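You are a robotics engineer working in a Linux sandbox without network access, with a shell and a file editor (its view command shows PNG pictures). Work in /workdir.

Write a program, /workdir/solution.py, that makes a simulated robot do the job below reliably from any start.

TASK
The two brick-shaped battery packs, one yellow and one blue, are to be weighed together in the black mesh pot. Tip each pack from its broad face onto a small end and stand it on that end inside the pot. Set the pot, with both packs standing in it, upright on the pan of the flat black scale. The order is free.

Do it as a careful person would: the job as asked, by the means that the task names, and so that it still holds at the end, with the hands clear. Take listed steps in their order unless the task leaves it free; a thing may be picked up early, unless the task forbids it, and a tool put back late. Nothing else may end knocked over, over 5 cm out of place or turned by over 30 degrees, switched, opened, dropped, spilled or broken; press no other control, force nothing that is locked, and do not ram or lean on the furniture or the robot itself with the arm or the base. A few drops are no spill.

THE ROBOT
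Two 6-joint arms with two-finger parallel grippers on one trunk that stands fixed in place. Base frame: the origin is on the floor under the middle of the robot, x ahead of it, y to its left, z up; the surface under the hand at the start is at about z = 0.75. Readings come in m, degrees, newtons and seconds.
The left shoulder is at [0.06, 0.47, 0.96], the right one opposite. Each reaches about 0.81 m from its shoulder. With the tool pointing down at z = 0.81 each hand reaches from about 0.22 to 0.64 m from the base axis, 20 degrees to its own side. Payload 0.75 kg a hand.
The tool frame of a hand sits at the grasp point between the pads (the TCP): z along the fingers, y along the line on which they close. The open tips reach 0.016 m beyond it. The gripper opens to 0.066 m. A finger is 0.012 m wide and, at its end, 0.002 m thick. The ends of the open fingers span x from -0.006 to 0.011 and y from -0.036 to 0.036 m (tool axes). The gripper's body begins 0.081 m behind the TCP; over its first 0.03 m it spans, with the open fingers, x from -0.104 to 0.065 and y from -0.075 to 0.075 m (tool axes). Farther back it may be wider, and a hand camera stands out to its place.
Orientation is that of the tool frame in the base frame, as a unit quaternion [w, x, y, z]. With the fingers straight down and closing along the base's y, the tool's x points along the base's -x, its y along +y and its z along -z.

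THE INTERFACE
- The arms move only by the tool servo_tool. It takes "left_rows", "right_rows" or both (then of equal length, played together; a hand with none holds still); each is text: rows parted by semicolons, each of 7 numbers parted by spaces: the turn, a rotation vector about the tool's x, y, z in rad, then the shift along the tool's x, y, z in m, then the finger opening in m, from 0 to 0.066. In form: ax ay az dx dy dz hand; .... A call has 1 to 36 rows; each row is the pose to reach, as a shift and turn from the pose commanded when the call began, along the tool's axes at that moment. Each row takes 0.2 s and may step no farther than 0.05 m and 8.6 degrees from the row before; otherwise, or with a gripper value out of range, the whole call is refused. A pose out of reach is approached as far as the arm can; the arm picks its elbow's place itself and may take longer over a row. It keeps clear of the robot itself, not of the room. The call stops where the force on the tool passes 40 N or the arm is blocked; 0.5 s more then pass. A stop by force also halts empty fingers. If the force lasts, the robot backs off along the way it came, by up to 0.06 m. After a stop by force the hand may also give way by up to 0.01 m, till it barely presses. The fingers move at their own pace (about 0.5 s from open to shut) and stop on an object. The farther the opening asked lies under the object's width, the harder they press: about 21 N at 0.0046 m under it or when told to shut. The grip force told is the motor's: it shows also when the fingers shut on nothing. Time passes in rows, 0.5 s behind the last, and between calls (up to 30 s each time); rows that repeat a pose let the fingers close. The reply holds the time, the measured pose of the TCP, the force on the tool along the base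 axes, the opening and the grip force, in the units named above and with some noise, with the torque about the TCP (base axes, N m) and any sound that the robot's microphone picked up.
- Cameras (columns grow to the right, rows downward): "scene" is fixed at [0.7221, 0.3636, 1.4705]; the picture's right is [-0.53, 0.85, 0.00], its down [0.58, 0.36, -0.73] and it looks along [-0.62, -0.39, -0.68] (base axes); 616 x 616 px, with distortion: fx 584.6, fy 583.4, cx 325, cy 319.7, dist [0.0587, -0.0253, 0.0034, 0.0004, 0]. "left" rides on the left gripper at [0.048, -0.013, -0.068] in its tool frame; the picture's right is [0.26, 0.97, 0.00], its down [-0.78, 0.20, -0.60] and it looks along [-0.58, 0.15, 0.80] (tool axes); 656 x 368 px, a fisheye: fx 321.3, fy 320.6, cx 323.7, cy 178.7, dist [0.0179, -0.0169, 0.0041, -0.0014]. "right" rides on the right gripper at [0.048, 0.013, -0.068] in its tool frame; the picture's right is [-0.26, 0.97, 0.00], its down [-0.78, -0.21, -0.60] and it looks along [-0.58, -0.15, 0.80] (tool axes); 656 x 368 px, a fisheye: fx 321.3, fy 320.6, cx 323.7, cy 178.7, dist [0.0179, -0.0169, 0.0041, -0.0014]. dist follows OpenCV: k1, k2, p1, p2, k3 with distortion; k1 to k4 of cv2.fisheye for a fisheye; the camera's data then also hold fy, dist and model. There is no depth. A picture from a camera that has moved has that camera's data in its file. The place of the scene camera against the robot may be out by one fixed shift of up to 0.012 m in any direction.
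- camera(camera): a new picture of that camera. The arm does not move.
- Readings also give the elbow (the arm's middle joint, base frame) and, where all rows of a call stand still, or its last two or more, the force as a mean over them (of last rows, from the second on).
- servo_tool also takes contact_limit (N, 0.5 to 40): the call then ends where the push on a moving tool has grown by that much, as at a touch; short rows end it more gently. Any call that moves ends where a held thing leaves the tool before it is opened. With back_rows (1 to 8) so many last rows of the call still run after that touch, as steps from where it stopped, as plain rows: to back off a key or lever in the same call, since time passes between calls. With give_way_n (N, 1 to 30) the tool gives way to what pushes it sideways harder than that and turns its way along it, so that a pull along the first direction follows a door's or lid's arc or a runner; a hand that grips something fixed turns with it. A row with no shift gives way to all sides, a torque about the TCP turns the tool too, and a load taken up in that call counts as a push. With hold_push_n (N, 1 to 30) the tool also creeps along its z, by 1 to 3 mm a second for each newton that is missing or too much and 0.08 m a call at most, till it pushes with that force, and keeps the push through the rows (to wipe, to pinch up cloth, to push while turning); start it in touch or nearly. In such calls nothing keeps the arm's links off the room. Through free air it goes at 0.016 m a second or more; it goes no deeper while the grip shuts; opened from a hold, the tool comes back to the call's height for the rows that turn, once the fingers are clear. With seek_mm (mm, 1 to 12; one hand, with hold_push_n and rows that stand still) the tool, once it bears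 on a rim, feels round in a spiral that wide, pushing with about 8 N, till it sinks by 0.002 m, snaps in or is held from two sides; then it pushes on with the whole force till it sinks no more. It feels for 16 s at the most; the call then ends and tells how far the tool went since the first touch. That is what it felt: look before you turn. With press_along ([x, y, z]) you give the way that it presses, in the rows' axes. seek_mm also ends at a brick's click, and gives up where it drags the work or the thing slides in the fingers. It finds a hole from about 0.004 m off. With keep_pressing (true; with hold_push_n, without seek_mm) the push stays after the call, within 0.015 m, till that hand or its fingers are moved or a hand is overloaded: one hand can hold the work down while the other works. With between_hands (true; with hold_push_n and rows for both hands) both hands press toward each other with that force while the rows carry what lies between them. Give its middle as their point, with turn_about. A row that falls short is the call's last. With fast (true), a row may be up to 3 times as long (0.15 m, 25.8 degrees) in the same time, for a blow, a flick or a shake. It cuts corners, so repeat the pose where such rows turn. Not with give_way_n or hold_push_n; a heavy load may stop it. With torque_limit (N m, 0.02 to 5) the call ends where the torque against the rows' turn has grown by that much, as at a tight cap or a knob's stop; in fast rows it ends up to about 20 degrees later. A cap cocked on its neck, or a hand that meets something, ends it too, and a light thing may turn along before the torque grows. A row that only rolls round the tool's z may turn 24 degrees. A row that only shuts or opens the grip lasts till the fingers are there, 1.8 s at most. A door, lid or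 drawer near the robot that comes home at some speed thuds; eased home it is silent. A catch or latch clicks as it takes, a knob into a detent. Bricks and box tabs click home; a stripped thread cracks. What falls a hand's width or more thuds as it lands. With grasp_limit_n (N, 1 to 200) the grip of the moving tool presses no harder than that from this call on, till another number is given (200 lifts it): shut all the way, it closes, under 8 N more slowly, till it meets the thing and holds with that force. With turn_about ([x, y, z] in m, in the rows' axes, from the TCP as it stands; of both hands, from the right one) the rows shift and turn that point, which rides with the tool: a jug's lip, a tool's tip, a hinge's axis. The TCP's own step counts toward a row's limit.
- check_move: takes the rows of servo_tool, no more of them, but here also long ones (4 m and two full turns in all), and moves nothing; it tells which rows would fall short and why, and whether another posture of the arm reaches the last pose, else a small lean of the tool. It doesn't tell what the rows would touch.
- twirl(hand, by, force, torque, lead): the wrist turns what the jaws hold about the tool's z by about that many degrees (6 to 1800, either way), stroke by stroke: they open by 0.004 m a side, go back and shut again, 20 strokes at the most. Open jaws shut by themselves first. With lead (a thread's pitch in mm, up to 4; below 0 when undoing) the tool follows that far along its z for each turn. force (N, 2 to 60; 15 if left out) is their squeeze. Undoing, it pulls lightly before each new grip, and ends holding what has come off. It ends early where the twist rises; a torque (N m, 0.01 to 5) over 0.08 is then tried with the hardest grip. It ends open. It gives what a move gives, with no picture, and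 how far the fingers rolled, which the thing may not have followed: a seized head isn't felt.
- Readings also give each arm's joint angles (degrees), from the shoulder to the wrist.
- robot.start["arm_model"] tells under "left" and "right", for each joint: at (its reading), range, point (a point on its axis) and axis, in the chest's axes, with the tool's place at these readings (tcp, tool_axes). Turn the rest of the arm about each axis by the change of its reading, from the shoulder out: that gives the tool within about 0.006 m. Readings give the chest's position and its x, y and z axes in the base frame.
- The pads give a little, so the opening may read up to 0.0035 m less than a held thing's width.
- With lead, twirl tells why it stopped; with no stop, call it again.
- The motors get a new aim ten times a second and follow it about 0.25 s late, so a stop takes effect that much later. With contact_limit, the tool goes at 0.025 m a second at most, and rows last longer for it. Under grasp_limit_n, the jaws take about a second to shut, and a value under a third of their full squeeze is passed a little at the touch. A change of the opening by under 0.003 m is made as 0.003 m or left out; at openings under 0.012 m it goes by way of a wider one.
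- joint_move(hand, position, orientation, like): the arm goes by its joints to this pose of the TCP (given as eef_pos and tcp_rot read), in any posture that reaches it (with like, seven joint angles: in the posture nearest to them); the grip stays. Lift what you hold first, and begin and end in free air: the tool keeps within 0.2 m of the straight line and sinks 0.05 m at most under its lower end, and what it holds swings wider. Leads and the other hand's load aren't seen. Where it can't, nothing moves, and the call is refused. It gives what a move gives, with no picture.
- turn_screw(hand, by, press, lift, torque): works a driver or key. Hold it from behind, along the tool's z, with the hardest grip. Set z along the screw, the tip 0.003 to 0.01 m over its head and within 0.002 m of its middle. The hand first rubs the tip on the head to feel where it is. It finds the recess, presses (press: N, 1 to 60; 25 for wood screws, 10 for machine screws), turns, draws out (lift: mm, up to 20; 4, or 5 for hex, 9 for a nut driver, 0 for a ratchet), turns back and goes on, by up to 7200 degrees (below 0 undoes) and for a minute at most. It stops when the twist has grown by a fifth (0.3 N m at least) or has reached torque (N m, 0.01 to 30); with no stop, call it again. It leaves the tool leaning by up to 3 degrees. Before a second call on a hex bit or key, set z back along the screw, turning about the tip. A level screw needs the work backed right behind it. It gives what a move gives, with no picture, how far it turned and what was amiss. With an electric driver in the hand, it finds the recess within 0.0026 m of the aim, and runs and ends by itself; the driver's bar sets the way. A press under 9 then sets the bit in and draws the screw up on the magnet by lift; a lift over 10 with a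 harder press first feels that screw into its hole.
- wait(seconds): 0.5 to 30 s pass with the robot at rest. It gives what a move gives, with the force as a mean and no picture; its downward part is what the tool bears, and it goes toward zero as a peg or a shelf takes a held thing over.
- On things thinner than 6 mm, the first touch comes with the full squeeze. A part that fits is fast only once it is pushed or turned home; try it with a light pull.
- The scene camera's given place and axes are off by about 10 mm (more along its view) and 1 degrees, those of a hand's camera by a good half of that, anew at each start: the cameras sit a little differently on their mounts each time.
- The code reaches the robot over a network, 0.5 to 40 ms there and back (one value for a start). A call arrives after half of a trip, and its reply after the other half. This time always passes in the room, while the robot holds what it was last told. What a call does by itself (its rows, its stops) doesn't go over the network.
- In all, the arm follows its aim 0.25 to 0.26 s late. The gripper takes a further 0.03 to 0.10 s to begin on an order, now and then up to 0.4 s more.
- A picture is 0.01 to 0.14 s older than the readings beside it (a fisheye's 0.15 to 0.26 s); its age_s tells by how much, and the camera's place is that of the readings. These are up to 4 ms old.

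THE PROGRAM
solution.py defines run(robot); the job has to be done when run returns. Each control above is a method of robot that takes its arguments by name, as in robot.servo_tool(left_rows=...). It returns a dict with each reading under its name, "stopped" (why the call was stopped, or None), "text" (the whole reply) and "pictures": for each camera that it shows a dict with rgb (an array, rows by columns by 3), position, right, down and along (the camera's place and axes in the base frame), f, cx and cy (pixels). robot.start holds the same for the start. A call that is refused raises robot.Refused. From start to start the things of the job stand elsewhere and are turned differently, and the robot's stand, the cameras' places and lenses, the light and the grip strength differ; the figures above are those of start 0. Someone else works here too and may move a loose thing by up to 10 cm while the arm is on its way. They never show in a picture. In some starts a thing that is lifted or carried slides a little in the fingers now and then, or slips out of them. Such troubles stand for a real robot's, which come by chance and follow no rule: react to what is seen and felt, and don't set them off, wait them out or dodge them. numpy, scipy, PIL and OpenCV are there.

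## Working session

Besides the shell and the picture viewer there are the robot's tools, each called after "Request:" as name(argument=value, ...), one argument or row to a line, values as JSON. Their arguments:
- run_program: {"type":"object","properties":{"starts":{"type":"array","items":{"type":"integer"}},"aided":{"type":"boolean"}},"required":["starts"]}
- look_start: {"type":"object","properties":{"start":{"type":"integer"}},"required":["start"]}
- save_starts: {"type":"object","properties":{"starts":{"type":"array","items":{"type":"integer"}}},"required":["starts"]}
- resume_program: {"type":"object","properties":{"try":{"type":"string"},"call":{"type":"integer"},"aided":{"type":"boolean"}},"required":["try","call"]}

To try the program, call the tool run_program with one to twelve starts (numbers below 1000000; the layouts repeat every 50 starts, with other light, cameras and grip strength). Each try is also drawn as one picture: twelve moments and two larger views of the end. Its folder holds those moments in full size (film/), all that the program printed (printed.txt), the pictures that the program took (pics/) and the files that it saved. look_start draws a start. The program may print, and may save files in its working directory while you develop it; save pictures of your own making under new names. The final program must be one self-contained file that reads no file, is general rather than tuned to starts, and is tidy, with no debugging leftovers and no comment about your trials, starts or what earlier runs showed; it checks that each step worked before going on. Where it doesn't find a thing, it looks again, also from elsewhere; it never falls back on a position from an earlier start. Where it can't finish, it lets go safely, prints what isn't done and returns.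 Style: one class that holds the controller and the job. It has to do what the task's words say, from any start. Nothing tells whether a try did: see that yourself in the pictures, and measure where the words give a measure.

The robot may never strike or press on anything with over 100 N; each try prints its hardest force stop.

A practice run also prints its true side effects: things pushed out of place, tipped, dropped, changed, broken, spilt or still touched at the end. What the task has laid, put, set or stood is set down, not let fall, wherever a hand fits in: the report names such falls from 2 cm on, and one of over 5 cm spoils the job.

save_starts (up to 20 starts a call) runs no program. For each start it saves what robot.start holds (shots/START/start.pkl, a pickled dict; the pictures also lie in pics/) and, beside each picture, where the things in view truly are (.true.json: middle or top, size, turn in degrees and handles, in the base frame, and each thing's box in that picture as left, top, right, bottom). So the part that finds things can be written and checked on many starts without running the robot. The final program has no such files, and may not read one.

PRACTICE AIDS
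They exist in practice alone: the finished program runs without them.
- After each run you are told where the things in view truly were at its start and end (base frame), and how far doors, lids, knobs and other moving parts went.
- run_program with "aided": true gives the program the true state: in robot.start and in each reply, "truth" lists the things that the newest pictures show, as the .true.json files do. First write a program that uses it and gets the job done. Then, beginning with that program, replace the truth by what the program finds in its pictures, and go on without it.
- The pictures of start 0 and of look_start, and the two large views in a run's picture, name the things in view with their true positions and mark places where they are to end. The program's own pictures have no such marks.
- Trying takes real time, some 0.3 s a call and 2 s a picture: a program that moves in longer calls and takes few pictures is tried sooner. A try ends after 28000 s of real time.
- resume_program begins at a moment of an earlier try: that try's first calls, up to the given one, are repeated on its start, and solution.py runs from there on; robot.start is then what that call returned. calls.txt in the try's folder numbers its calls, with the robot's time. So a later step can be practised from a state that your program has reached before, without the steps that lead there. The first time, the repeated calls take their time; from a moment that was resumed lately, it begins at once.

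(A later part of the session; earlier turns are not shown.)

```bash
cd /workdir && cat src/geo.py src/cam.py
```

```text
"""Stands two battery packs on end in a mesh pot, on the pan of a scale.

The hand cameras first survey the work top; those pictures calibrate the arms, and outlines fitted to them give the
poses of the scale, the pot and the packs. Then one step at a time is planned from where the things are: the pot goes
onto the pan, each pack is tipped onto a small end, taken again by its top and stood in the pot. Whatever has been
handled is looked at again before the next step, so a thing that was moved or has slipped is found and taken up anew.
"""
import functools
import itertools
from copy import copy
from types import SimpleNamespace

import cv2
import numpy as np
from scipy.ndimage import maximum_filter1d, uniform_filter1d
from scipy.optimize import least_squares
from scipy.spatial.transform import Rotation

HANDS = ("left", "right")
PACKS = ("blue", "yellow")
THINGS = ("scale", "pot", *PACKS)
JOINTS = [0, 1, 3, 4, 5, 6]
DEG = np.pi / 180
UP = np.array([0.0, 0.0, 1.0])
OPEN = 0.066
TABLE = 0.75
SCALE = np.array([0.22, 0.17, 0.018])
POT_RADIUS, POT_HEIGHT, POT_FLOOR, POT_BAND = 0.04, 0.098, 0.004, 0.09
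POT_RINGS = [(0.038, 0.0965), (0.0407, 0.0965), (0.038, 0.004), (0.0407, 0.0045)]
PACK = np.array([0.07, 0.026, 0.02])
# Half the size of a pack's coloured sleeve, and of its black body within the rounded edges.
SLEEVE, CAPS = np.array([0.0273, 0.0129, 0.0094]), np.array([0.0345, 0.0123, 0.0092])
SLEEVE_STROKES = 40
BOX = np.array([[1, 1, 0], [-1, 1, 0], [-1, -1, 0], [1, -1, 0], [1, 1, 0]])
FACES = np.array([[0, 1, 0], [0, 0, 1], [0, -1, 0], [0, 0, -1], [1, 0, 0], [-1, 0, 0]])
BROAD_FACES = (1, 3)
# How a pack is turned when its length, its width or its thickness is upright.
RESTS = [np.eye(4)[order] for order in ([1, 2, 0, 3], [2, 0, 1, 3], [0, 1, 2, 3])]
TIP = 0.016
PADS = np.array([0.004, 0.0, TIP])
CAMERA = np.array([0.048, 0.0, -0.068])
# A finger's cross section: distance from the tip, least and greatest x, inner and outer face.
FINGER = np.array([[0, -1, 9, 0, 1], [50, -19, 18, 4.5, 25], [64, -26, 28, 6, 27], [92, -26, 28, 7, 27]]) / 1000
# Points on the gripper's body: the finger rails, and the housings on either side of them.
GRIPPER = np.concatenate([list(itertools.product(*spans)) for spans in (
    ((-0.028, 0.028), np.linspace(-0.076, 0.076, 7), (-0.081, -0.115)),
    ((0.045, 0.066), np.linspace(-0.04, 0.04, 4), (-0.078, -0.115)),
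    ((-0.055, -0.08, -0.11), (-0.025, 0, 0.025), (-0.094, -0.12)))])
# Poses from which the left hand looks over the middle and over its own side of the work top
# (x, y, z, heading, pitch); the right one mirrors them.
INNER = [(0.30, 0.20, 1.00, 0, -20), (0.44, 0.22, 0.97, -150, -15), (0.36, 0.06, 0.92, -150, -14),
         (0.42, 0.20, 0.95, -90, 10), (0.34, 0.08, 0.93, -100, 50), (0.40, 0.05, 0.93, -60, 25),
         (0.32, 0.17, 0.94, -40, -15), (0.33, 0.05, 0.97, -20, 10), (0.28, 0.00, 0.93, 0, 0),
         (0.24, 0.00, 0.99, 0, 15), (0.35, 0.02, 0.92, 30, -10), (0.42, 0.12, 0.93, 0, 40),
         (0.44, 0.18, 0.97, 100, -15), (0.34, 0.17, 0.95, 30, 0)]
OUTER = [(0.28, 0.36, 1.00, 0, -20), (0.30, 0.40, 0.93, -50, 0), (0.45, 0.38, 0.97, -110, -10),
         (0.44, 0.40, 0.92, -140, -25), (0.48, 0.42, 0.93, -30, 35), (0.48, 0.42, 1.05, -20, 10),
         (0.45, 0.38, 0.93, 0, -20), (0.30, 0.38, 0.92, 0, -28), (0.40, 0.40, 0.92, 50, -25),
         (0.38, 0.38, 0.95, 100, -5), (0.38, 0.40, 0.95, 10, 30), (0.40, 0.42, 1.08, 0, -10),
         (0.28, 0.44, 0.95, -30, -20), (0.28, 0.44, 0.99, 0, -10)]
# What is added to those poses in a first tour and in later ones, so that these look from elsewhere.
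DETOURS = [(0, 0, 0, 0, 0), (0.03, 0, 0.03, 20, 0), (0, 0, 0.05, -20, 5)]
CELL, MAP_SHAPE = 0.004, (400, 200)
FAINT_FIT, FAIR_FIT, GOOD_FIT, SURE_FIT = 0.35, 0.45, 0.55, 0.62


def turn(vector):
    """Rotation matrix of a rotation vector."""
    return cv2.Rodrigues(np.asarray(vector, float))[0]


def turn_vector(matrix):
    return Rotation.from_matrix(matrix).as_rotvec()


def frame(position=(0, 0, 0), rotation=np.eye(3)):
    pose = np.eye(4)
    pose[:3, :3], pose[:3, 3] = rotation, position
    return pose


def inverse(pose):
    return frame(-pose[:3, :3].T @ pose[:3, 3], pose[:3, :3].T)


def carry(pose, points):
    """Points given in a frame, expressed in that frame's parent."""
    return np.asarray(points, float) @ pose[:3, :3].T + pose[:3, 3]


def wrap(angle):
    return (angle + np.pi) % (2 * np.pi) - np.pi


def tool_pose(position, heading, pitch=0.0, roll=0.0):
    """The hand camera looks toward the heading; a positive pitch swings the fingertips that way."""
    rotation = Rotation.from_euler("ZYX", [heading, -pitch, roll]).as_matrix()
    return frame(position, rotation @ np.diag([-1.0, 1.0, -1.0]))


def heading_of(direction):
    return np.arctan2(direction[1], direction[0])


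def level(heading):
    return np.array([np.cos(heading), np.sin(heading), 0.0])


def apart(a, b):
    """The level distance between two poses."""
    return np.linalg.norm(a[:2, 3] - b[:2, 3])


def raised(pose, height):
    return frame(UP * height) @ pose


# ---------------------------------------------------------------- the arm's geometry

def forward(arm, angles):
    """TCP pose, Jacobian and joint places for the given joint angles."""
    rotation, shift = np.eye(3), np.zeros(3)
    places, axes = np.empty((6, 3)), np.empty((6, 3))
    for i in range(6):
        places[i], axes[i] = rotation @ arm.points[i] + shift, rotation @ arm.axes[i]
        rotation = rotation @ turn(arm.axes[i] * (angles[i] - arm.home[i]))
        shift = places[i] - rotation @ arm.points[i]
    pose, places = frame(shift + arm.shift, rotation) @ arm.tool, places + arm.shift
    return pose, np.vstack([np.cross(axes, pose[:3, 3] - places).T, axes.T]), places


def pose_error(goal, pose):
    return np.r_[goal[:3, 3] - pose[:3, 3], turn_vector(goal[:3, :3] @ pose[:3, :3].T)]


def mismatch(a, b):
    """How far two poses are apart, in radians, with 15 mm counting as 0.3."""
    return np.linalg.norm(pose_error(a, b) * [20, 20, 20, 1, 1, 1])


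def swing(axis, a, b):
    """The angle about an axis that takes one direction to another."""
    return np.arctan2(np.linalg.det([axis, a, b]), a @ b - (a @ axis) * (b @ axis))


def reach(arm, goal):
    """Joint angles that put the TCP at a pose, with the elbow up and the wrist well bent; None if there are none."""
    axes, (_, shoulder, elbow, _, wrist, _) = arm.axes, arm.points
    target = carry(goal @ inverse(arm.tool), wrist) - shoulder - arm.shift
    upper, fore = elbow - shoulder, wrist - elbow
    cosine = (target @ target - upper @ upper - fore @ fore) / 2 / np.sqrt((upper @ upper) * (fore @ fore))
    if not -0.85 < cosine < 0.9:
        return None
    change = np.zeros(6)
    change[0] = swing(axes[0], upper + fore, target)
    change[2] = np.arccos(cosine) - swing(axes[2], upper, fore)
    waist, bend = turn(axes[0] * change[0]), turn(axes[2] * change[2])
    change[1] = swing(axes[1], upper + bend @ fore, target @ waist)
    rest = (waist @ turn(axes[1] * change[1]) @ bend).T @ goal[:3, :3] @ arm.tool[:3, :3].T
    change[4] = np.arccos(np.clip(axes[3] @ rest @ axes[5], -1, 1)) - swing(axes[4], axes[3], axes[5])
    nod = turn(axes[4] * change[4])
    change[3] = swing(axes[3], nod @ axes[5], rest @ axes[5])
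    change[5] = swing(axes[5], axes[4], (turn(axes[3] * change[3]) @ nod).T @ rest @ axes[4])
    angles = wrap(arm.home + change)
    read = angles - arm.offsets
    inside = (read > arm.limits[:, 0] + 3 * DEG).all() and (read < arm.limits[:, 1] - 3 * DEG).all()
    return angles if inside and angles[4] > 16 * DEG else None


def strain(angles):
    """How awkward a posture is: stretched, folded, or with the wrist near straight or near its stops."""
    if angles is None:
        return np.inf
    _, _, elbow, forearm, wrist, roll = np.abs(angles) / DEG
    excess = np.array([(65 - elbow) / 25, (elbow - 125) / 15, (forearm - 120) / 30,
                       (45 - wrist) / 15, (wrist - 105) / 10, (roll - 140) / 15])
    return (np.maximum(excess, 0) ** 2).sum()


def unbroken(path):
    """Whether every posture of a path is there, with no jump from one to the next."""
    return all(angles is not None for angles in path) and np.abs(np.diff(path, axis=0)).max() < 40 * DEG


def straight(arm, start, goal):
    """Joint angles along the straight line from a posture to a pose, or None."""
    pose = forward(arm, start)[0]
    error = pose_error(goal, pose)
    shares = np.linspace(0, 1, 2 + int(np.linalg.norm(error[:3]) / 0.01))[1:]
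    path = [start] + [reach(arm, frame(pose[:3, 3] + error[:3] * share, turn(error[3:] * share) @ pose[:3, :3]))
                      for share in shares]
    return np.array(path) if unbroken(path) else None


def moved_to(arm, angles, position):
    """Joint angles that have the TCP at a position while the wrist's joints stay as they are."""
    angles = angles.copy()
    for _ in range(3):
        pose, jacobian, _ = forward(arm, angles)
        angles[:3] += np.linalg.solve(jacobian[:3, :3], position - pose[:3, 3]).clip(-0.3, 0.3)
    return angles


def sweep(arm, start, end):
    """Joint angles that take the TCP straight from one posture to another while the wrist turns evenly."""
    a, b = forward(arm, start)[0][:3, 3], forward(arm, end)[0][:3, 3]
    shares = np.linspace(0, 1, 2 + int(max(np.linalg.norm(b - a) / 0.012, np.abs(end - start).max() / 0.08)))
    return np.array([moved_to(arm, start + (end - start) * share, a + (b - a) * share) for share in shares])


def friction(angles):
    """How far each joint trails its aim, going down and going up; the shoulder also sags when it is stretched."""
    band = np.outer([-1, 1], [0.08, 0.55, 0.3, 0.18, 0.2, 0.1]) * DEG
    band[0, 1] -= 0.4 * DEG + 0.024 * angles[1]
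    return band


def paced(arm, path, step, rows=2):
    """Cut a path into rows that start and end gently and are no longer than the step."""
    poses = [forward(arm, angles)[0] for angles in path]
    moves = np.array([pose_error(b, a) for a, b in zip(poses, poses[1:])])
    effort = np.max([np.linalg.norm(moves[:, :3], axis=1) / step, np.linalg.norm(moves[:, 3:], axis=1) / (6 * DEG),
                     np.abs(np.diff(path, axis=0)).max(1) / (8 * DEG)], axis=0)
    effort = np.r_[0, np.cumsum(effort + 1e-9)]
    ramp = np.arange(1.0, max(rows, int(effort[-1]) + 3) + 1)
    speed = np.minimum(np.minimum(ramp, ramp[::-1]), 3)
    return np.transpose([np.interp(np.cumsum(speed) / speed.sum() * effort[-1], effort, joint) for joint in path.T])


def camera_pose(picture):
    axes = np.transpose([picture["right"], picture["down"], picture["along"]])
    return frame(picture["position"], Rotation.from_matrix(axes).as_matrix())


def read_arm(start, hand):
    """An arm's geometry in the base frame, with its state and a calibration that is still blank."""
    model = start["arm_model"][hand]
    chest = frame(start["chest position"], Rotation.from_matrix(np.transpose(start["chest axes"])).as_matrix())
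    axes = np.array(model["axis"])[JOINTS] @ chest[:3, :3].T
    tool = frame(model["tcp"], Rotation.from_matrix(np.transpose(model["tool_axes"])).as_matrix())
    home = np.radians(model["at"])[JOINTS]
    seat = inverse(chest @ tool) @ camera_pose(start["pictures"][hand])
    return SimpleNamespace(
        home=home, limits=np.radians(model["range"])[JOINTS], tool=chest @ tool,
        points=carry(chest, np.array(model["point"])[JOINTS]), axes=axes / np.linalg.norm(axes, axis=1)[:, None],
        aim=home.copy(), angles=home.copy(), scaled=np.zeros(15), offsets=np.zeros(6), shift=np.zeros(3),
        seat=seat, mount=seat, opening=OPEN, width=OPEN, load=None)


# ---------------------------------------------------------------- cameras

def make_view(hand, arm, picture):
    """A hand camera's picture, with its lens and with the posture that it was taken in."""
    view = SimpleNamespace(
        hand=hand, rgb=picture["rgb"], angles=arm.angles.copy(), opening=arm.width,
        layers=colour_layers(picture["rgb"]), slopes={},
        focal=np.float32([picture["f"], picture["fy"]]), centre=np.float32([picture["cx"], picture["cy"]]),
        bend=np.float32([*picture["dist"][3::-1], 1.0]),
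        slack=inverse(forward(arm, arm.angles)[0]) @ frame(arm.shift) @ camera_pose(picture) @ inverse(arm.seat))
    place_view(view, arm)
    view.clear = clear_mask(view)
    return view


def filled_in(layer, burnt):
    """A colour layer in which each patch that glare has burnt out takes on the colour along its fringe."""
    count, patches = cv2.connectedComponents(burnt)
    fringe = cv2.morphologyEx(burnt, cv2.MORPH_GRADIENT, np.ones((3, 3))) > 0
    owners = np.int32(cv2.dilate(np.float32(patches), np.ones((3, 3))))[fringe]
    tints = np.bincount(owners, layer[fringe], count) / (np.bincount(owners, minlength=count) + 1)
    return np.maximum(layer, np.minimum(2 * tints, 0.2)[patches])


def colour_layers(rgb):
    """Brightness, and how yellow and how blue each pixel is against the picture's overall cast."""
    burnt, rgb = np.uint8(np.sum(rgb > 245, axis=2) > 1), rgb.astype(np.float32)
    cast = np.median(rgb[::8, ::8].reshape(-1, 3), axis=0) + 5
    red, green, blue = cv2.split(cv2.GaussianBlur(rgb, (0, 0), 0.6) * (cast.mean() / cast))
    peak = np.maximum(np.maximum(red, green), blue) + 40
    tints = {"yellow": np.minimum(np.minimum(red, green) - blue, 2 * (green - blue) - 1.1 * (red - blue)),
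             "blue": np.minimum(blue - red, 3 * (blue - green))}
    layers = {colour: filled_in(np.clip(tint / peak - 0.04, 0, 0.4), burnt) for colour, tint in tints.items()}
    return {name: np.float16(layer) for name, layer in dict(layers, shade=np.log(rgb.mean(2) / 100 + 0.2)).items()}


def place_view(view, arm):
    """Work out where the tool and the camera truly were, by the arm's calibration."""
    view.tool = forward(arm, view.angles + arm.offsets)[0] @ view.slack
    view.pose = view.tool @ arm.mount


def to_pixels(view, local):
    """The fisheye's pixels for points in the camera's own frame."""
    across = np.hypot(local[..., 0], local[..., 1]) + 1e-12
    angle = np.arctan2(across, local[..., 2])
    radius = angle * np.polyval(view.bend, np.minimum(angle, 1.5) ** 2)
    return local[..., :2] * (radius / across)[..., None] * view.focal + view.centre


def project(view, points):
    return to_pixels(view, (points - view.pose[:3, 3]) @ view.pose[:3, :3])


def camera_rays(view, pixels):
    flat = (np.asarray(pixels, float) - view.centre) / view.focal
    radius = np.linalg.norm(flat, axis=-1, keepdims=True) + 1e-12
    angle = radius
    for _ in range(6):
        angle = radius / np.polyval(view.bend, angle ** 2)
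    return np.concatenate([flat * np.sin(angle) / radius, np.cos(angle)], axis=-1)


def drop_to(view, pixels, height):
    """Where the pixels' rays meet the level plane at that height."""
    rays = camera_rays(view, pixels) @ view.pose[:3, :3].T
    return view.pose[:3, 3] + rays * ((height - view.pose[2, 3]) / np.minimum(rays[..., 2], -0.02))[..., None]


def match_views(views):
    """Pairs of rays (view, view, ray, ray) that look at the same spot of the work top."""
    sift = cv2.SIFT_create(900, contrastThreshold=0.012)
    found = []
    for view in views:
        keys, codes = sift.detectAndCompute(cv2.cvtColor(view.rgb, cv2.COLOR_RGB2GRAY), None)
        pixels = np.array([key.pt for key in keys]) - 0.25
        spots = drop_to(view, pixels, TABLE + 0.015)
        near = np.linalg.norm(spots - view.pose[:3, 3], axis=1) < 0.7
        found.append((pixels[near], spots[near], np.sqrt(codes / codes.sum(1, keepdims=True))[near]))
    pairs = []
    for i, j in itertools.combinations(range(len(views)), 2):
        (pixels_i, spots_i, codes_i), (pixels_j, spots_j, codes_j) = found[i], found[j]
        if min(len(pixels_i), len(pixels_j)) < 10:
            continue
        unlike = 1 - codes_i @ codes_j.T
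        best, two = unlike.argmin(1), np.partition(unlike, 1, axis=1)[:, :2]
        good = (two[:, 0] < 0.55 * two[:, 1]) & (unlike.argmin(0)[best] == np.arange(len(best)))
        good &= np.linalg.norm(spots_i - spots_j[best], axis=1) < 0.09
        good &= np.linalg.norm(pixels_i - pixels_j[best], axis=1) > 5
        if good.sum() >= 6:
            rays = camera_rays(views[i], pixels_i[good][:60]), camera_rays(views[j], pixels_j[best[good]][:60])
            pairs += [(i, j, a, b) for a, b in zip(*rays)]
    return [np.array(column) for column in zip(*pairs)]


def ray_gaps(views, pairs):
    """By how many pixels the two rays of each pair miss each other."""
    poses = np.array([view.pose for view in views])
    first, second = poses[pairs[0]], poses[pairs[1]]
    a = np.einsum("nij,nj->ni", first[:, :3, :3], pairs[2])
    b = np.einsum("nij,nj->ni", second[:, :3, :3], pairs[3])
    base = second[:, :3, 3] - first[:, :3, 3]
    spread = np.sqrt((np.cross(base, a) ** 2 + np.cross(base, b) ** 2).sum(1))
    return (base * np.cross(a, b)).sum(1) / spread * views[0].focal[0]
```

```bash
cd /workdir && cat src/cal.py src/find.py
```

```text
# ---------------------------------------------------------------- fitting outlines to edges

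def sample(image, pixels):
    flat = pixels.reshape(len(pixels), -1, 2).astype(np.float32)
    values = cv2.remap(image, flat, None, cv2.INTER_LINEAR, borderValue=0)
    return np.float32(values).reshape(pixels.shape[:-1] + image.shape[2:])


def strokes(corners, count=1):
    """A chain of straight lines, each cut into short strokes of three points."""
    corners = np.asarray(corners, float)
    along = np.linspace(0.1, 0.9, 3 * count).reshape(count, 3, 1)
    return np.concatenate([a + (b - a) * along for a, b in zip(corners, corners[1:])])


def ring(radius, height, count=24):
    angles = np.linspace(0, 2 * np.pi, 3 * count, endpoint=False).reshape(count, 3)
    return np.stack([radius * np.cos(angles), radius * np.sin(angles), np.full_like(angles, height)], -1)


def level_poses(places):
    """Poses from rows of x, y, z and the turn about the vertical."""
    poses = np.tile(np.eye(4), (len(places), 1, 1))
    poses[:, :3, 3] = places[:, :3]
    if places.shape[1] > 3:
        poses[:, :3, :3] = Rotation.from_rotvec(places[:, 3:4] * UP).as_matrix()
    return poses


def edge_steps(view, layer, poses, outline, blur):
    """For each pose and stroke: how much the layer steps up across it, whether it is in sight and how long it looks."""
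    local = inverse(view.pose) @ poses
    points = outline.reshape(-1, 3) @ local[:, :3, :3].transpose(0, 2, 1) + local[:, None, :3, 3]
    pixels = to_pixels(view, points.astype(np.float32)).reshape(len(poses), -1, 3, 2)
    width = blur * view.focal[0] / np.linalg.norm(local[0, :3, 3] + outline.mean((0, 1)) @ local[0, :3, :3].T)
    width = 0.8 * 2.0 ** np.clip(np.round(np.log2(width / 0.8)), 0, 4)
    if (layer, width) not in view.slopes:
        smooth = cv2.GaussianBlur(np.float32(view.layers[layer]), (0, 0), width) * (0.31 * np.hypot(width, 1))
        view.slopes[layer, width] = cv2.merge([cv2.Sobel(smooth, -1, 1, 0), cv2.Sobel(smooth, -1, 0, 1)])
    slope = sample(view.slopes[layer, width], pixels).mean(2)
    along = pixels[:, :, 2] - pixels[:, :, 0]
    length = np.hypot(*along.T).T + 1e-6
    step = (slope[..., 0] * along[..., 1] - slope[..., 1] * along[..., 0]) / length
    return step, sample(view.clear, pixels).min(2), length


def edge_score(views, poses, outlines, blur):
    """The share of the outlines, one for each picture, that lies on edges, whichever side of them is the brighter."""
    total = weight = 0
    for view, outline in zip(views, outlines):
        step, seen, _ = edge_steps(view, "shade", poses, outline, blur)
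        total = total + (seen * (np.abs(step) / (np.abs(step) + 0.1) - 0.3)).mean(1)
        weight = weight + seen.mean(1)
    return total / max(np.median(weight), 0.6) + 0.3


def climb(score, guess, spread, count=160):
    """Seek the parameters with the best score, in ever narrower clouds of trials and ever sharper pictures."""
    random = np.random.default_rng(0)
    trials = guess + np.array(spread) * random.uniform(-1, 1, (4 * count, len(guess)))
    coarse = max(spread[:3]) / 5
    for stage in range(9):
        blur = max(coarse * 0.6 ** stage, 0.0003)
        best = trials[np.argsort(-score(trials, blur))[:count // 10]]
        best = best[(np.abs(best - best[0]) <= spread).all(1)]
        scatter = (best - best.mean(0)) / np.sqrt(len(best))
        trials = best[:4].mean(0) + random.normal(size=(count, len(best))) @ scatter * 1.1
        trials += random.normal(size=trials.shape) * spread * 0.1 * 0.6 ** stage
    found = best[:8].mean(0)
    return found, score(found[None], blur)[0]


# ---------------------------------------------------------------- calibration

def finger_sections(opening):
    """The corners of both fingers, level by level from the tips, in the tool frame."""
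    levels = [np.interp(np.linspace(0, 0.092, 24), FINGER[:, 0], column) for column in FINGER.T]
    return np.array([[[(x, side * (opening / 2 + y), TIP - back) for x in (low, high) for y in (inner, outer)]
                      for back, low, high, inner, outer in zip(*levels)] for side in (-1, 1)])


def clear_mask(view):
    """1 where the picture shows the room, 0 where the fingers or the lens's edge hide it."""
    mask = np.zeros(view.rgb.shape[:2], np.uint8)
    cv2.circle(mask, np.int32(view.centre).tolist(), 335, 1, -1)
    for finger in project(view, carry(view.tool, finger_sections(view.opening))):
        for sections in zip(finger, finger[1:]):
            cv2.fillConvexPoly(mask, cv2.convexHull(np.int32(np.concatenate(sections))), 0)
    return cv2.erode(mask, np.ones((9, 9), np.uint8), borderValue=0)


def find_fingertips(views):
    """The pixels of one hand's fingertip corners, from pictures in which only the room changes."""
    view = copy(views[0])
    shade = np.sort([other.layers["shade"] for other in views], axis=0)[int(0.7 * len(views))]
    view.layers, view.slopes = {"shade": shade}, {}
    fingers = finger_sections(view.opening)
    outline = np.concatenate([strokes([finger[4, 0], finger[0, 0], finger[0, 2], finger[4, 3]][::side], 3)
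                              for finger, side in zip(fingers, (1, -1))])

    def score(shifts, blur):
        return np.abs(edge_steps(view, "shade", view.tool @ level_poses(shifts), outline, blur)[0].mean(1))

    shift, _ = climb(score, np.zeros(3), [0.02] * 3, 400)
    return project(view, carry(view.tool, fingers[:, 0] + shift))


def calibrate(arms, views, pairs, fingertips, landmarks, scales):
    """Fit each arm's joint offsets, camera mount and place, so that all pictures tell the same."""
    spread = np.r_[np.radians([1, 1, 1, 3, 1.5, 4]), [0.008] * 3, [0.5 * DEG] * 3, [0.002] * 3]
    first = {hand: next(view for view in views if view.hand == hand) for hand in HANDS}

    def apply(scaled):
        for hand, values in zip(HANDS, scaled.reshape(2, -1)):
            arm = arms[hand]
            arm.scaled, values = values.copy(), values * spread
            arm.offsets, arm.shift = values[:6], values[12:]
            arm.mount = arm.seat @ frame(values[6:9], turn(values[9:12]))
        for view in views:
            place_view(view, arms[view.hand])

    def misses(scaled, weight):
        apply(scaled)
        tips = [project(first[hand], carry(first[hand].tool, finger_sections(first[hand].opening)[:, 0])) - pixels
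                for hand, pixels in fingertips.items()]
        spots = [np.array([drop_to(view, pixel, height) for view, pixel in sightings])
                 for sightings, height in landmarks if sightings]
        scatter = [(spot - spot.mean(0)).ravel() / 0.0004 for spot in spots]
        return np.concatenate([ray_gaps(views, pairs) * weight, np.ravel(tips), *scatter, scaled])

    scaled = np.concatenate([arms[hand].scaled for hand in HANDS])
    for scale in scales:
        apply(scaled)
        weight = 0.5 / scale / (1 + (0.5 * ray_gaps(views, pairs) / scale) ** 2)
        scaled = least_squares(misses, scaled, args=(weight,), max_nfev=3).x
    apply(scaled)


# ---------------------------------------------------------------- finding the things

def floor_plan(height, cell, end):
    """A grid of points over the work top, as far to the sides as the arms reach and ahead up to the given x."""
    x, y = np.meshgrid(np.arange(0.13, end, cell), np.arange(-0.62, 0.62, cell))
    return np.stack([x, y, np.full_like(x, height)], -1).astype(np.float32)


def ground_end(scale):
    """The x up to which the work top is searched and mapped, given the scale's pose."""
    return min(scale[0, 3] + 0.33, 0.78)


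def floors(scale, spot):
    """The heights that a thing over a spot may rest at: the work top's, the scale's or, near its edge, both."""
    outside = (np.abs(carry(inverse(scale), spot)) - SCALE / 2)[:2].max()
    return [TABLE] * int(outside > -0.03) + [TABLE + SCALE[2]] * int(outside < 0.03)


def level_edges(views, plan, faint=0.04):
    """The edges that the pictures agree on at one height, as vectors of twice their direction."""
    total, weight = 0, 0.5
    for view in views:
        local = (plan - np.float32(view.pose[:3, 3])) @ np.float32(view.pose[:3, :3])
        pixels = to_pixels(view, local)
        steep = (view.pose[2, 3] - plan[0, 0, 2]) / np.linalg.norm(local, axis=-1)
        seen = cv2.erode(sample(view.clear, pixels), np.ones((5, 5))) * np.clip(3 * steep - 1, 0, 1)
        shade = cv2.GaussianBlur(sample(np.float32(view.layers["shade"]), pixels), (0, 0), 0.8)
        slope = (cv2.Sobel(shade, -1, 1, 0) + 1j * cv2.Sobel(shade, -1, 0, 1)) ** 2
        total, weight = total + seen * slope / (np.abs(slope) + faint), weight + seen
    return (total / weight).astype(np.complex64)


def outline_votes(edges, outline, cell):
    """How well an outline fits the edges, for each cell that its middle may lie in."""
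    half = int(np.abs(outline[..., :2]).max() / cell) + 2
    kernel = np.zeros((2 * half + 1, 2 * half + 1), np.complex64)
    along = (outline[:, 2, :2] - outline[:, 0, :2]) @ [1, 1j]
    columns, rows = np.int32(np.round(outline[..., :2] / cell) + half).T
    np.add.at(kernel, (rows, columns), -(along / np.abs(along)) ** 2 / rows.size)
    return sum(cv2.filter2D(part(edges).copy(), -1, part(kernel).copy(), borderType=cv2.BORDER_CONSTANT)
               for part in (np.real, np.imag))


def best_views(views, spot, radius, count):
    """The pictures that show a spot best: near, from above and uncovered."""
    def merit(view):
        away = view.pose[:3, 3] - spot
        seen = sample(view.clear, project(view, spot + ring(radius, 0.0, 4))).mean()
        return seen * max(away[2], 0) ** 0.5 / np.linalg.norm(away) ** 1.5
    return [view for view in sorted(views, key=merit, reverse=True)[:count] if merit(view) > 0]


def body_points(name):
    """Points on a thing's surface, in its own frame."""
    if name == "pot":
        return np.concatenate([ring(POT_RADIUS, height, 4) for height in (0.0, POT_HEIGHT)]).reshape(-1, 3)
    if name == "scale":
        return np.array(list(itertools.product((-0.5, 0, 0.5), (-0.5, 0, 0.5), (-1, 0)))) * SCALE
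    return np.array(list(itertools.product((-0.5, 0, 0.5), (-0.5, 0.5), (-0.5, 0.5)))) * PACK


def scale_outline():
    """The top's border, the tare button and the display."""
    return np.concatenate([strokes(BOX * [0.108, 0.084, 0], 5), ring(0.009, 0.0, 4) + [-0.086, -0.055, 0],
                           strokes(BOX * [0.0127, 0.031, 0] + [-0.0855, 0, 0], 4)])


def pot_outline():
    """The inner and outer border of the rim's ring and of the foot's."""
    return np.concatenate([ring(radius, height) for radius, height in POT_RINGS])


def band_outline(eye):
    """The lower border of the rim's band, as seen from a point: outside on the near wall, inside on the far one."""
    inner, outer = (ring(radius, POT_BAND) for radius, _ in POT_RINGS[:2])
    return np.where(((eye - inner) * inner)[:, 1:2, :2].sum(2, keepdims=True) > 0, outer, inner)


def score_of(name, views, poses, blur):
    """How well the pictures show a thing in each of the poses."""
    if name in PACKS:
        return pack_score(views, name, poses, blur)
    if name == "scale":
        return edge_score(views, poses, [scale_outline()] * len(views), blur)
    eyes = [carry(inverse(poses[0]), view.pose[:3, 3]) for view in views]
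    return edge_score(views, poses, [np.r_[pot_outline(), band_outline(eye)] for eye in eyes], blur)


def refit(name, views, pose, spread):
    """Shift a thing (along x, y, z) and turn it (about the vertical) till it fits the pictures."""
    rest = frame(rotation=pose[:3, :3])

    def score(places, blur):
        astray = np.maximum(np.abs(places[:, 2] - pose[2, 3]) - spread[2], 0)
        return score_of(name, views, level_poses(places) @ rest, blur) - 30 * astray

    place, fit = climb(score, np.r_[pose[:3, 3], 0.0][:len(spread)], spread)
    for view in views:
        view.slopes.clear()
    return SimpleNamespace(pose=level_poses(place[None])[0] @ rest, fit=fit, views=views)


def landmark(name, pose, views):
    """The pixels at which each hand's near pictures show a thing on the work top, and its known height."""
    height, sightings = TABLE + {"scale": SCALE[2], "pot": 0.0}.get(name, PACK[2] / 2), []
    for hand in HANDS:
        near = best_views([view for view in views if view.hand == hand
                           and np.linalg.norm(view.pose[:3, 3] - pose[:3, 3]) < 0.33], pose[:3, 3], 0.03, 5)
        seen = near and refit(name, near, pose, [0.006, 0.006, 0.006, 0.05])
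        if seen and seen.fit > GOOD_FIT and abs(seen.pose[2, 3] - height) < 0.009:
            sightings += [(view, project(view, seen.pose[:3, 3])) for view in near]
    return sightings, height


def refit_held(name, view, held):
    """How a held thing lies in the fingers, where it may have slid or, unless it hangs straight down, swung."""
    hangs = abs(held[2, 0]) > 0.8
    spread = np.array([0.005, 0.002, 0.005, 0.05, 0.06, 0.01] if name == "pot" else
                      [0.005, 0.001, 0.005, 0.015, 0.02 if hangs else 0.06, 0.015])

    def poses(slides):
        moves = np.tile(np.eye(4), (len(slides), 1, 1))
        moves[:, :3, :3], moves[:, :3, 3] = Rotation.from_rotvec(slides[:, 3:]).as_matrix(), slides[:, :3]
        return frame(PADS) @ moves @ frame(-PADS) @ held

    def score(slides, blur):
        oddness = np.log1p((slides / spread) ** 2).sum(1)
        return score_of(name, [view], view.tool @ poses(slides), blur) - 0.014 * oddness

    shifts = [np.zeros(3)] + [way * length for way in (UP, -view.tool[2, :3]) for length in (0.006, 0.015)]
    found = []
    for swings in ([0.0], [-0.2, 0.2], [-0.4, 0.4]):
        found += [climb(score, np.r_[shift, 0, angle, 0], spread, 240)
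                  for angle in swings for shift in shifts[::2 if angle else 1]]
        slide, fit = max(found, key=lambda entry: entry[1])
        if fit > GOOD_FIT:
            break
    print('   slide', name, slide[:3] * 1000, slide[3:] / DEG, round(fit, 2), score(np.zeros((1, 6)), .0003))  # dev
    return poses(slide[None])[0], fit


def find_scale(views):
    """The middle of the scale's top, with x pointing away from the display."""
    plan = floor_plan(TABLE + SCALE[2], 0.003, 0.7)
    edges, trials = level_edges(views, plan), []
    for heading in np.arange(0, 360, 3) * DEG:
        votes = outline_votes(edges, scale_outline() @ turn(UP * heading).T, 0.003)
        trials.append((votes.max(), heading, votes.argmax()))
    _, heading, cell = max(trials)
    guess = frame(plan.reshape(-1, 3)[cell], turn(UP * heading))
    near = best_views(views, guess[:3, 3], 0.07, 6)
    return [refit("scale", near, guess, [0.008, 0.008, 0.008, 0.05])] if near else []


def find_pot(views, scale):
    """The middle of the upright pot's foot, on the work top and on the scale."""
    found = []
    for floor in (TABLE, TABLE + SCALE[2]):
        plan = floor_plan(floor, 0.002, ground_end(scale))
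        votes = [outline_votes(level_edges(views, plan + np.float32(UP * part[0, 0, 2])), part, 0.002)
                 for part in np.split(pot_outline(), 2)]
        votes = np.prod([np.maximum(cv2.dilate(part, np.ones((3, 3))), 0) for part in votes], axis=0)
        guess = frame(plan.reshape(-1, 3)[cv2.blur(votes, (3, 3)).argmax()])
        near = best_views(views, guess[:3, 3] + UP * POT_HEIGHT, POT_RADIUS, 4)
        if near and floor in floors(scale, guess[:3, 3]):
            found.append(refit("pot", near, guess, [0.005, 0.005, 0.005]))
    return found


@functools.cache
def pack_outline():
    """Strokes round a pack's faces and contacts, each with its own face and the face beyond it; the sleeve's first.

    Faces 0 to 3 are the long ones, 4 and 5 the small ends.
    """
    sleeve, caps = [], []
    for face, (way, small) in itertools.product(range(4), ((1, 4), (-1, 5))):
        corners = np.roll([(1, -1), (1, 1), (-1, 1), (-1, -1)], -face, axis=0)[:2][::way]
        side = (face - way) % 4
        end, first, second = way * SLEEVE[0], *corners * SLEEVE[1:]
        tip, start, stop = way * CAPS[0], *corners * CAPS[1:]
        sleeve += [([(end, *first), (-end, *first)], 3, face, side), ([(end, *second), (end, *first)], 2, face, face)]
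        caps += [([(sign * end, *start), (sign * tip, *start)], 1, face, side) for sign in (-1, 1)]
        caps += [([(tip, *start), (tip, *stop)], 3, *faces) for faces in ((face, small), (small, face))]
        if face in BROAD_FACES:
            caps.append((BOX * [0.0031, 0.0062, 0] + [way * 0.028, 0, 0] + FACES[face] * PACK / 2, 1, face, face))
    parts = [(stroke, *faces) for corners, count, *faces in sleeve + caps for stroke in strokes(corners, count)]
    return [np.array(column) for column in zip(*parts)]


def pack_score(views, colour, poses, blur):
    """The share of a pack's visible edges at which the brightness changes or the sleeve's colour ends.

    The sleeve leaves one of the two broad faces black, with two contacts on it; the better of both readings counts.
    """
    outline, own, beyond = pack_outline()
    black, sleeve = np.reshape(BROAD_FACES, (2, 1, 1)), np.arange(len(outline)) < SLEEVE_STROKES
    present = (own != beyond) | ((own == black) != sleeve)
    total = weight = 0
    for view in views:
        eye = np.einsum("nji,nj->ni", poses[:, :3, :3], view.pose[:3, 3] - poses[:, :3, 3])
        distance = np.linalg.norm(eye, axis=1, keepdims=True)
        facing = np.clip(8 * (eye @ FACES.T - np.abs(FACES) @ PACK / 2) / distance, 0, 1)
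        crease = facing[:, beyond] * (own != beyond)
        shade, seen, length = edge_steps(view, "shade", poses, outline, blur)
        shown = facing[:, own] * (1 - 0.75 * crease) * length * present
        tint = np.zeros_like(shade)
        tint[:, sleeve] = edge_steps(view, colour, poses, outline[sleeve], blur)[0]
        shade, tint = np.abs(shade) / (np.abs(shade) + 0.12), tint / (np.abs(tint) + 0.06)
        coloured = sleeve * (own != black) * (1 - crease * (beyond != black))
        match = 0.9 * shade + coloured * (0.6 * tint - 0.4 * shade)
        total = total + (shown * seen * (match - 0.3)).sum(2) / shown.sum(2)
        weight = weight + (shown * seen).sum(2) / shown.sum(2)
    return total.max(0) / max(np.median(weight), 0.6) + 0.3


def colour_spots(views, colour, end):
    """Middles of the largest patches of a colour over the work top, as (picture, pixel)."""
    spots = []
    for view in views:
        mask = np.uint8((view.layers[colour] > 0.1) & (view.clear > 0))
        _, _, stats, middles = cv2.connectedComponentsWithStats(cv2.dilate(mask, np.ones((7, 7))))
        for area, pixel in zip(stats[1:, 4], middles[1:]):
            spot = drop_to(view, pixel, TABLE + 0.02)
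            away = np.linalg.norm(spot - view.pose[:3, 3])
            size = area * (away / view.focal[0]) ** 2
            if 0.15 < spot[0] < end - 0.02 and abs(spot[1]) < 0.62 and 0.00025 < size < 0.006 and away < 0.45:
                spots.append((min(size, 0.0018) / away, view, pixel, spot))
    chosen = []
    for _, view, pixel, spot in sorted(spots, key=lambda entry: -entry[0]):
        if all(np.linalg.norm(spot - other) > 0.04 for _, _, other in chosen):
            chosen.append((view, pixel, spot))
    return [(view, pixel) for view, pixel, _ in chosen[:3]]


def find_pack(views, colour, scale):
    """The poses that a pack may have at each patch of its colour, resting on any of its faces."""
    found = []
    for view, pixel in colour_spots(views, colour, ground_end(scale)):
        others = best_views(views, drop_to(view, pixel, TABLE + 0.02), 0.025, 3)
        near = [view] + [other for other in others if other is not view][:2]
        levels = floors(scale, drop_to(view, pixel, TABLE + 0.04))
        for floor, (axis, rest) in itertools.product(levels, enumerate(RESTS)):
            guess = frame(drop_to(view, pixel, floor + (floor > TABLE) * POT_FLOOR / 2 + PACK[axis] / 2)) @ rest
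            found.append(refit(colour, near, guess, [0.014, 0.014, 0.004, np.pi / 2]))
    return found


def upright_axis(pose):
    """Which of a thing's own axes is nearest to the vertical; 0 for a pack that stands on a small end."""
    return np.abs(pose[2, :3]).argmax()
```

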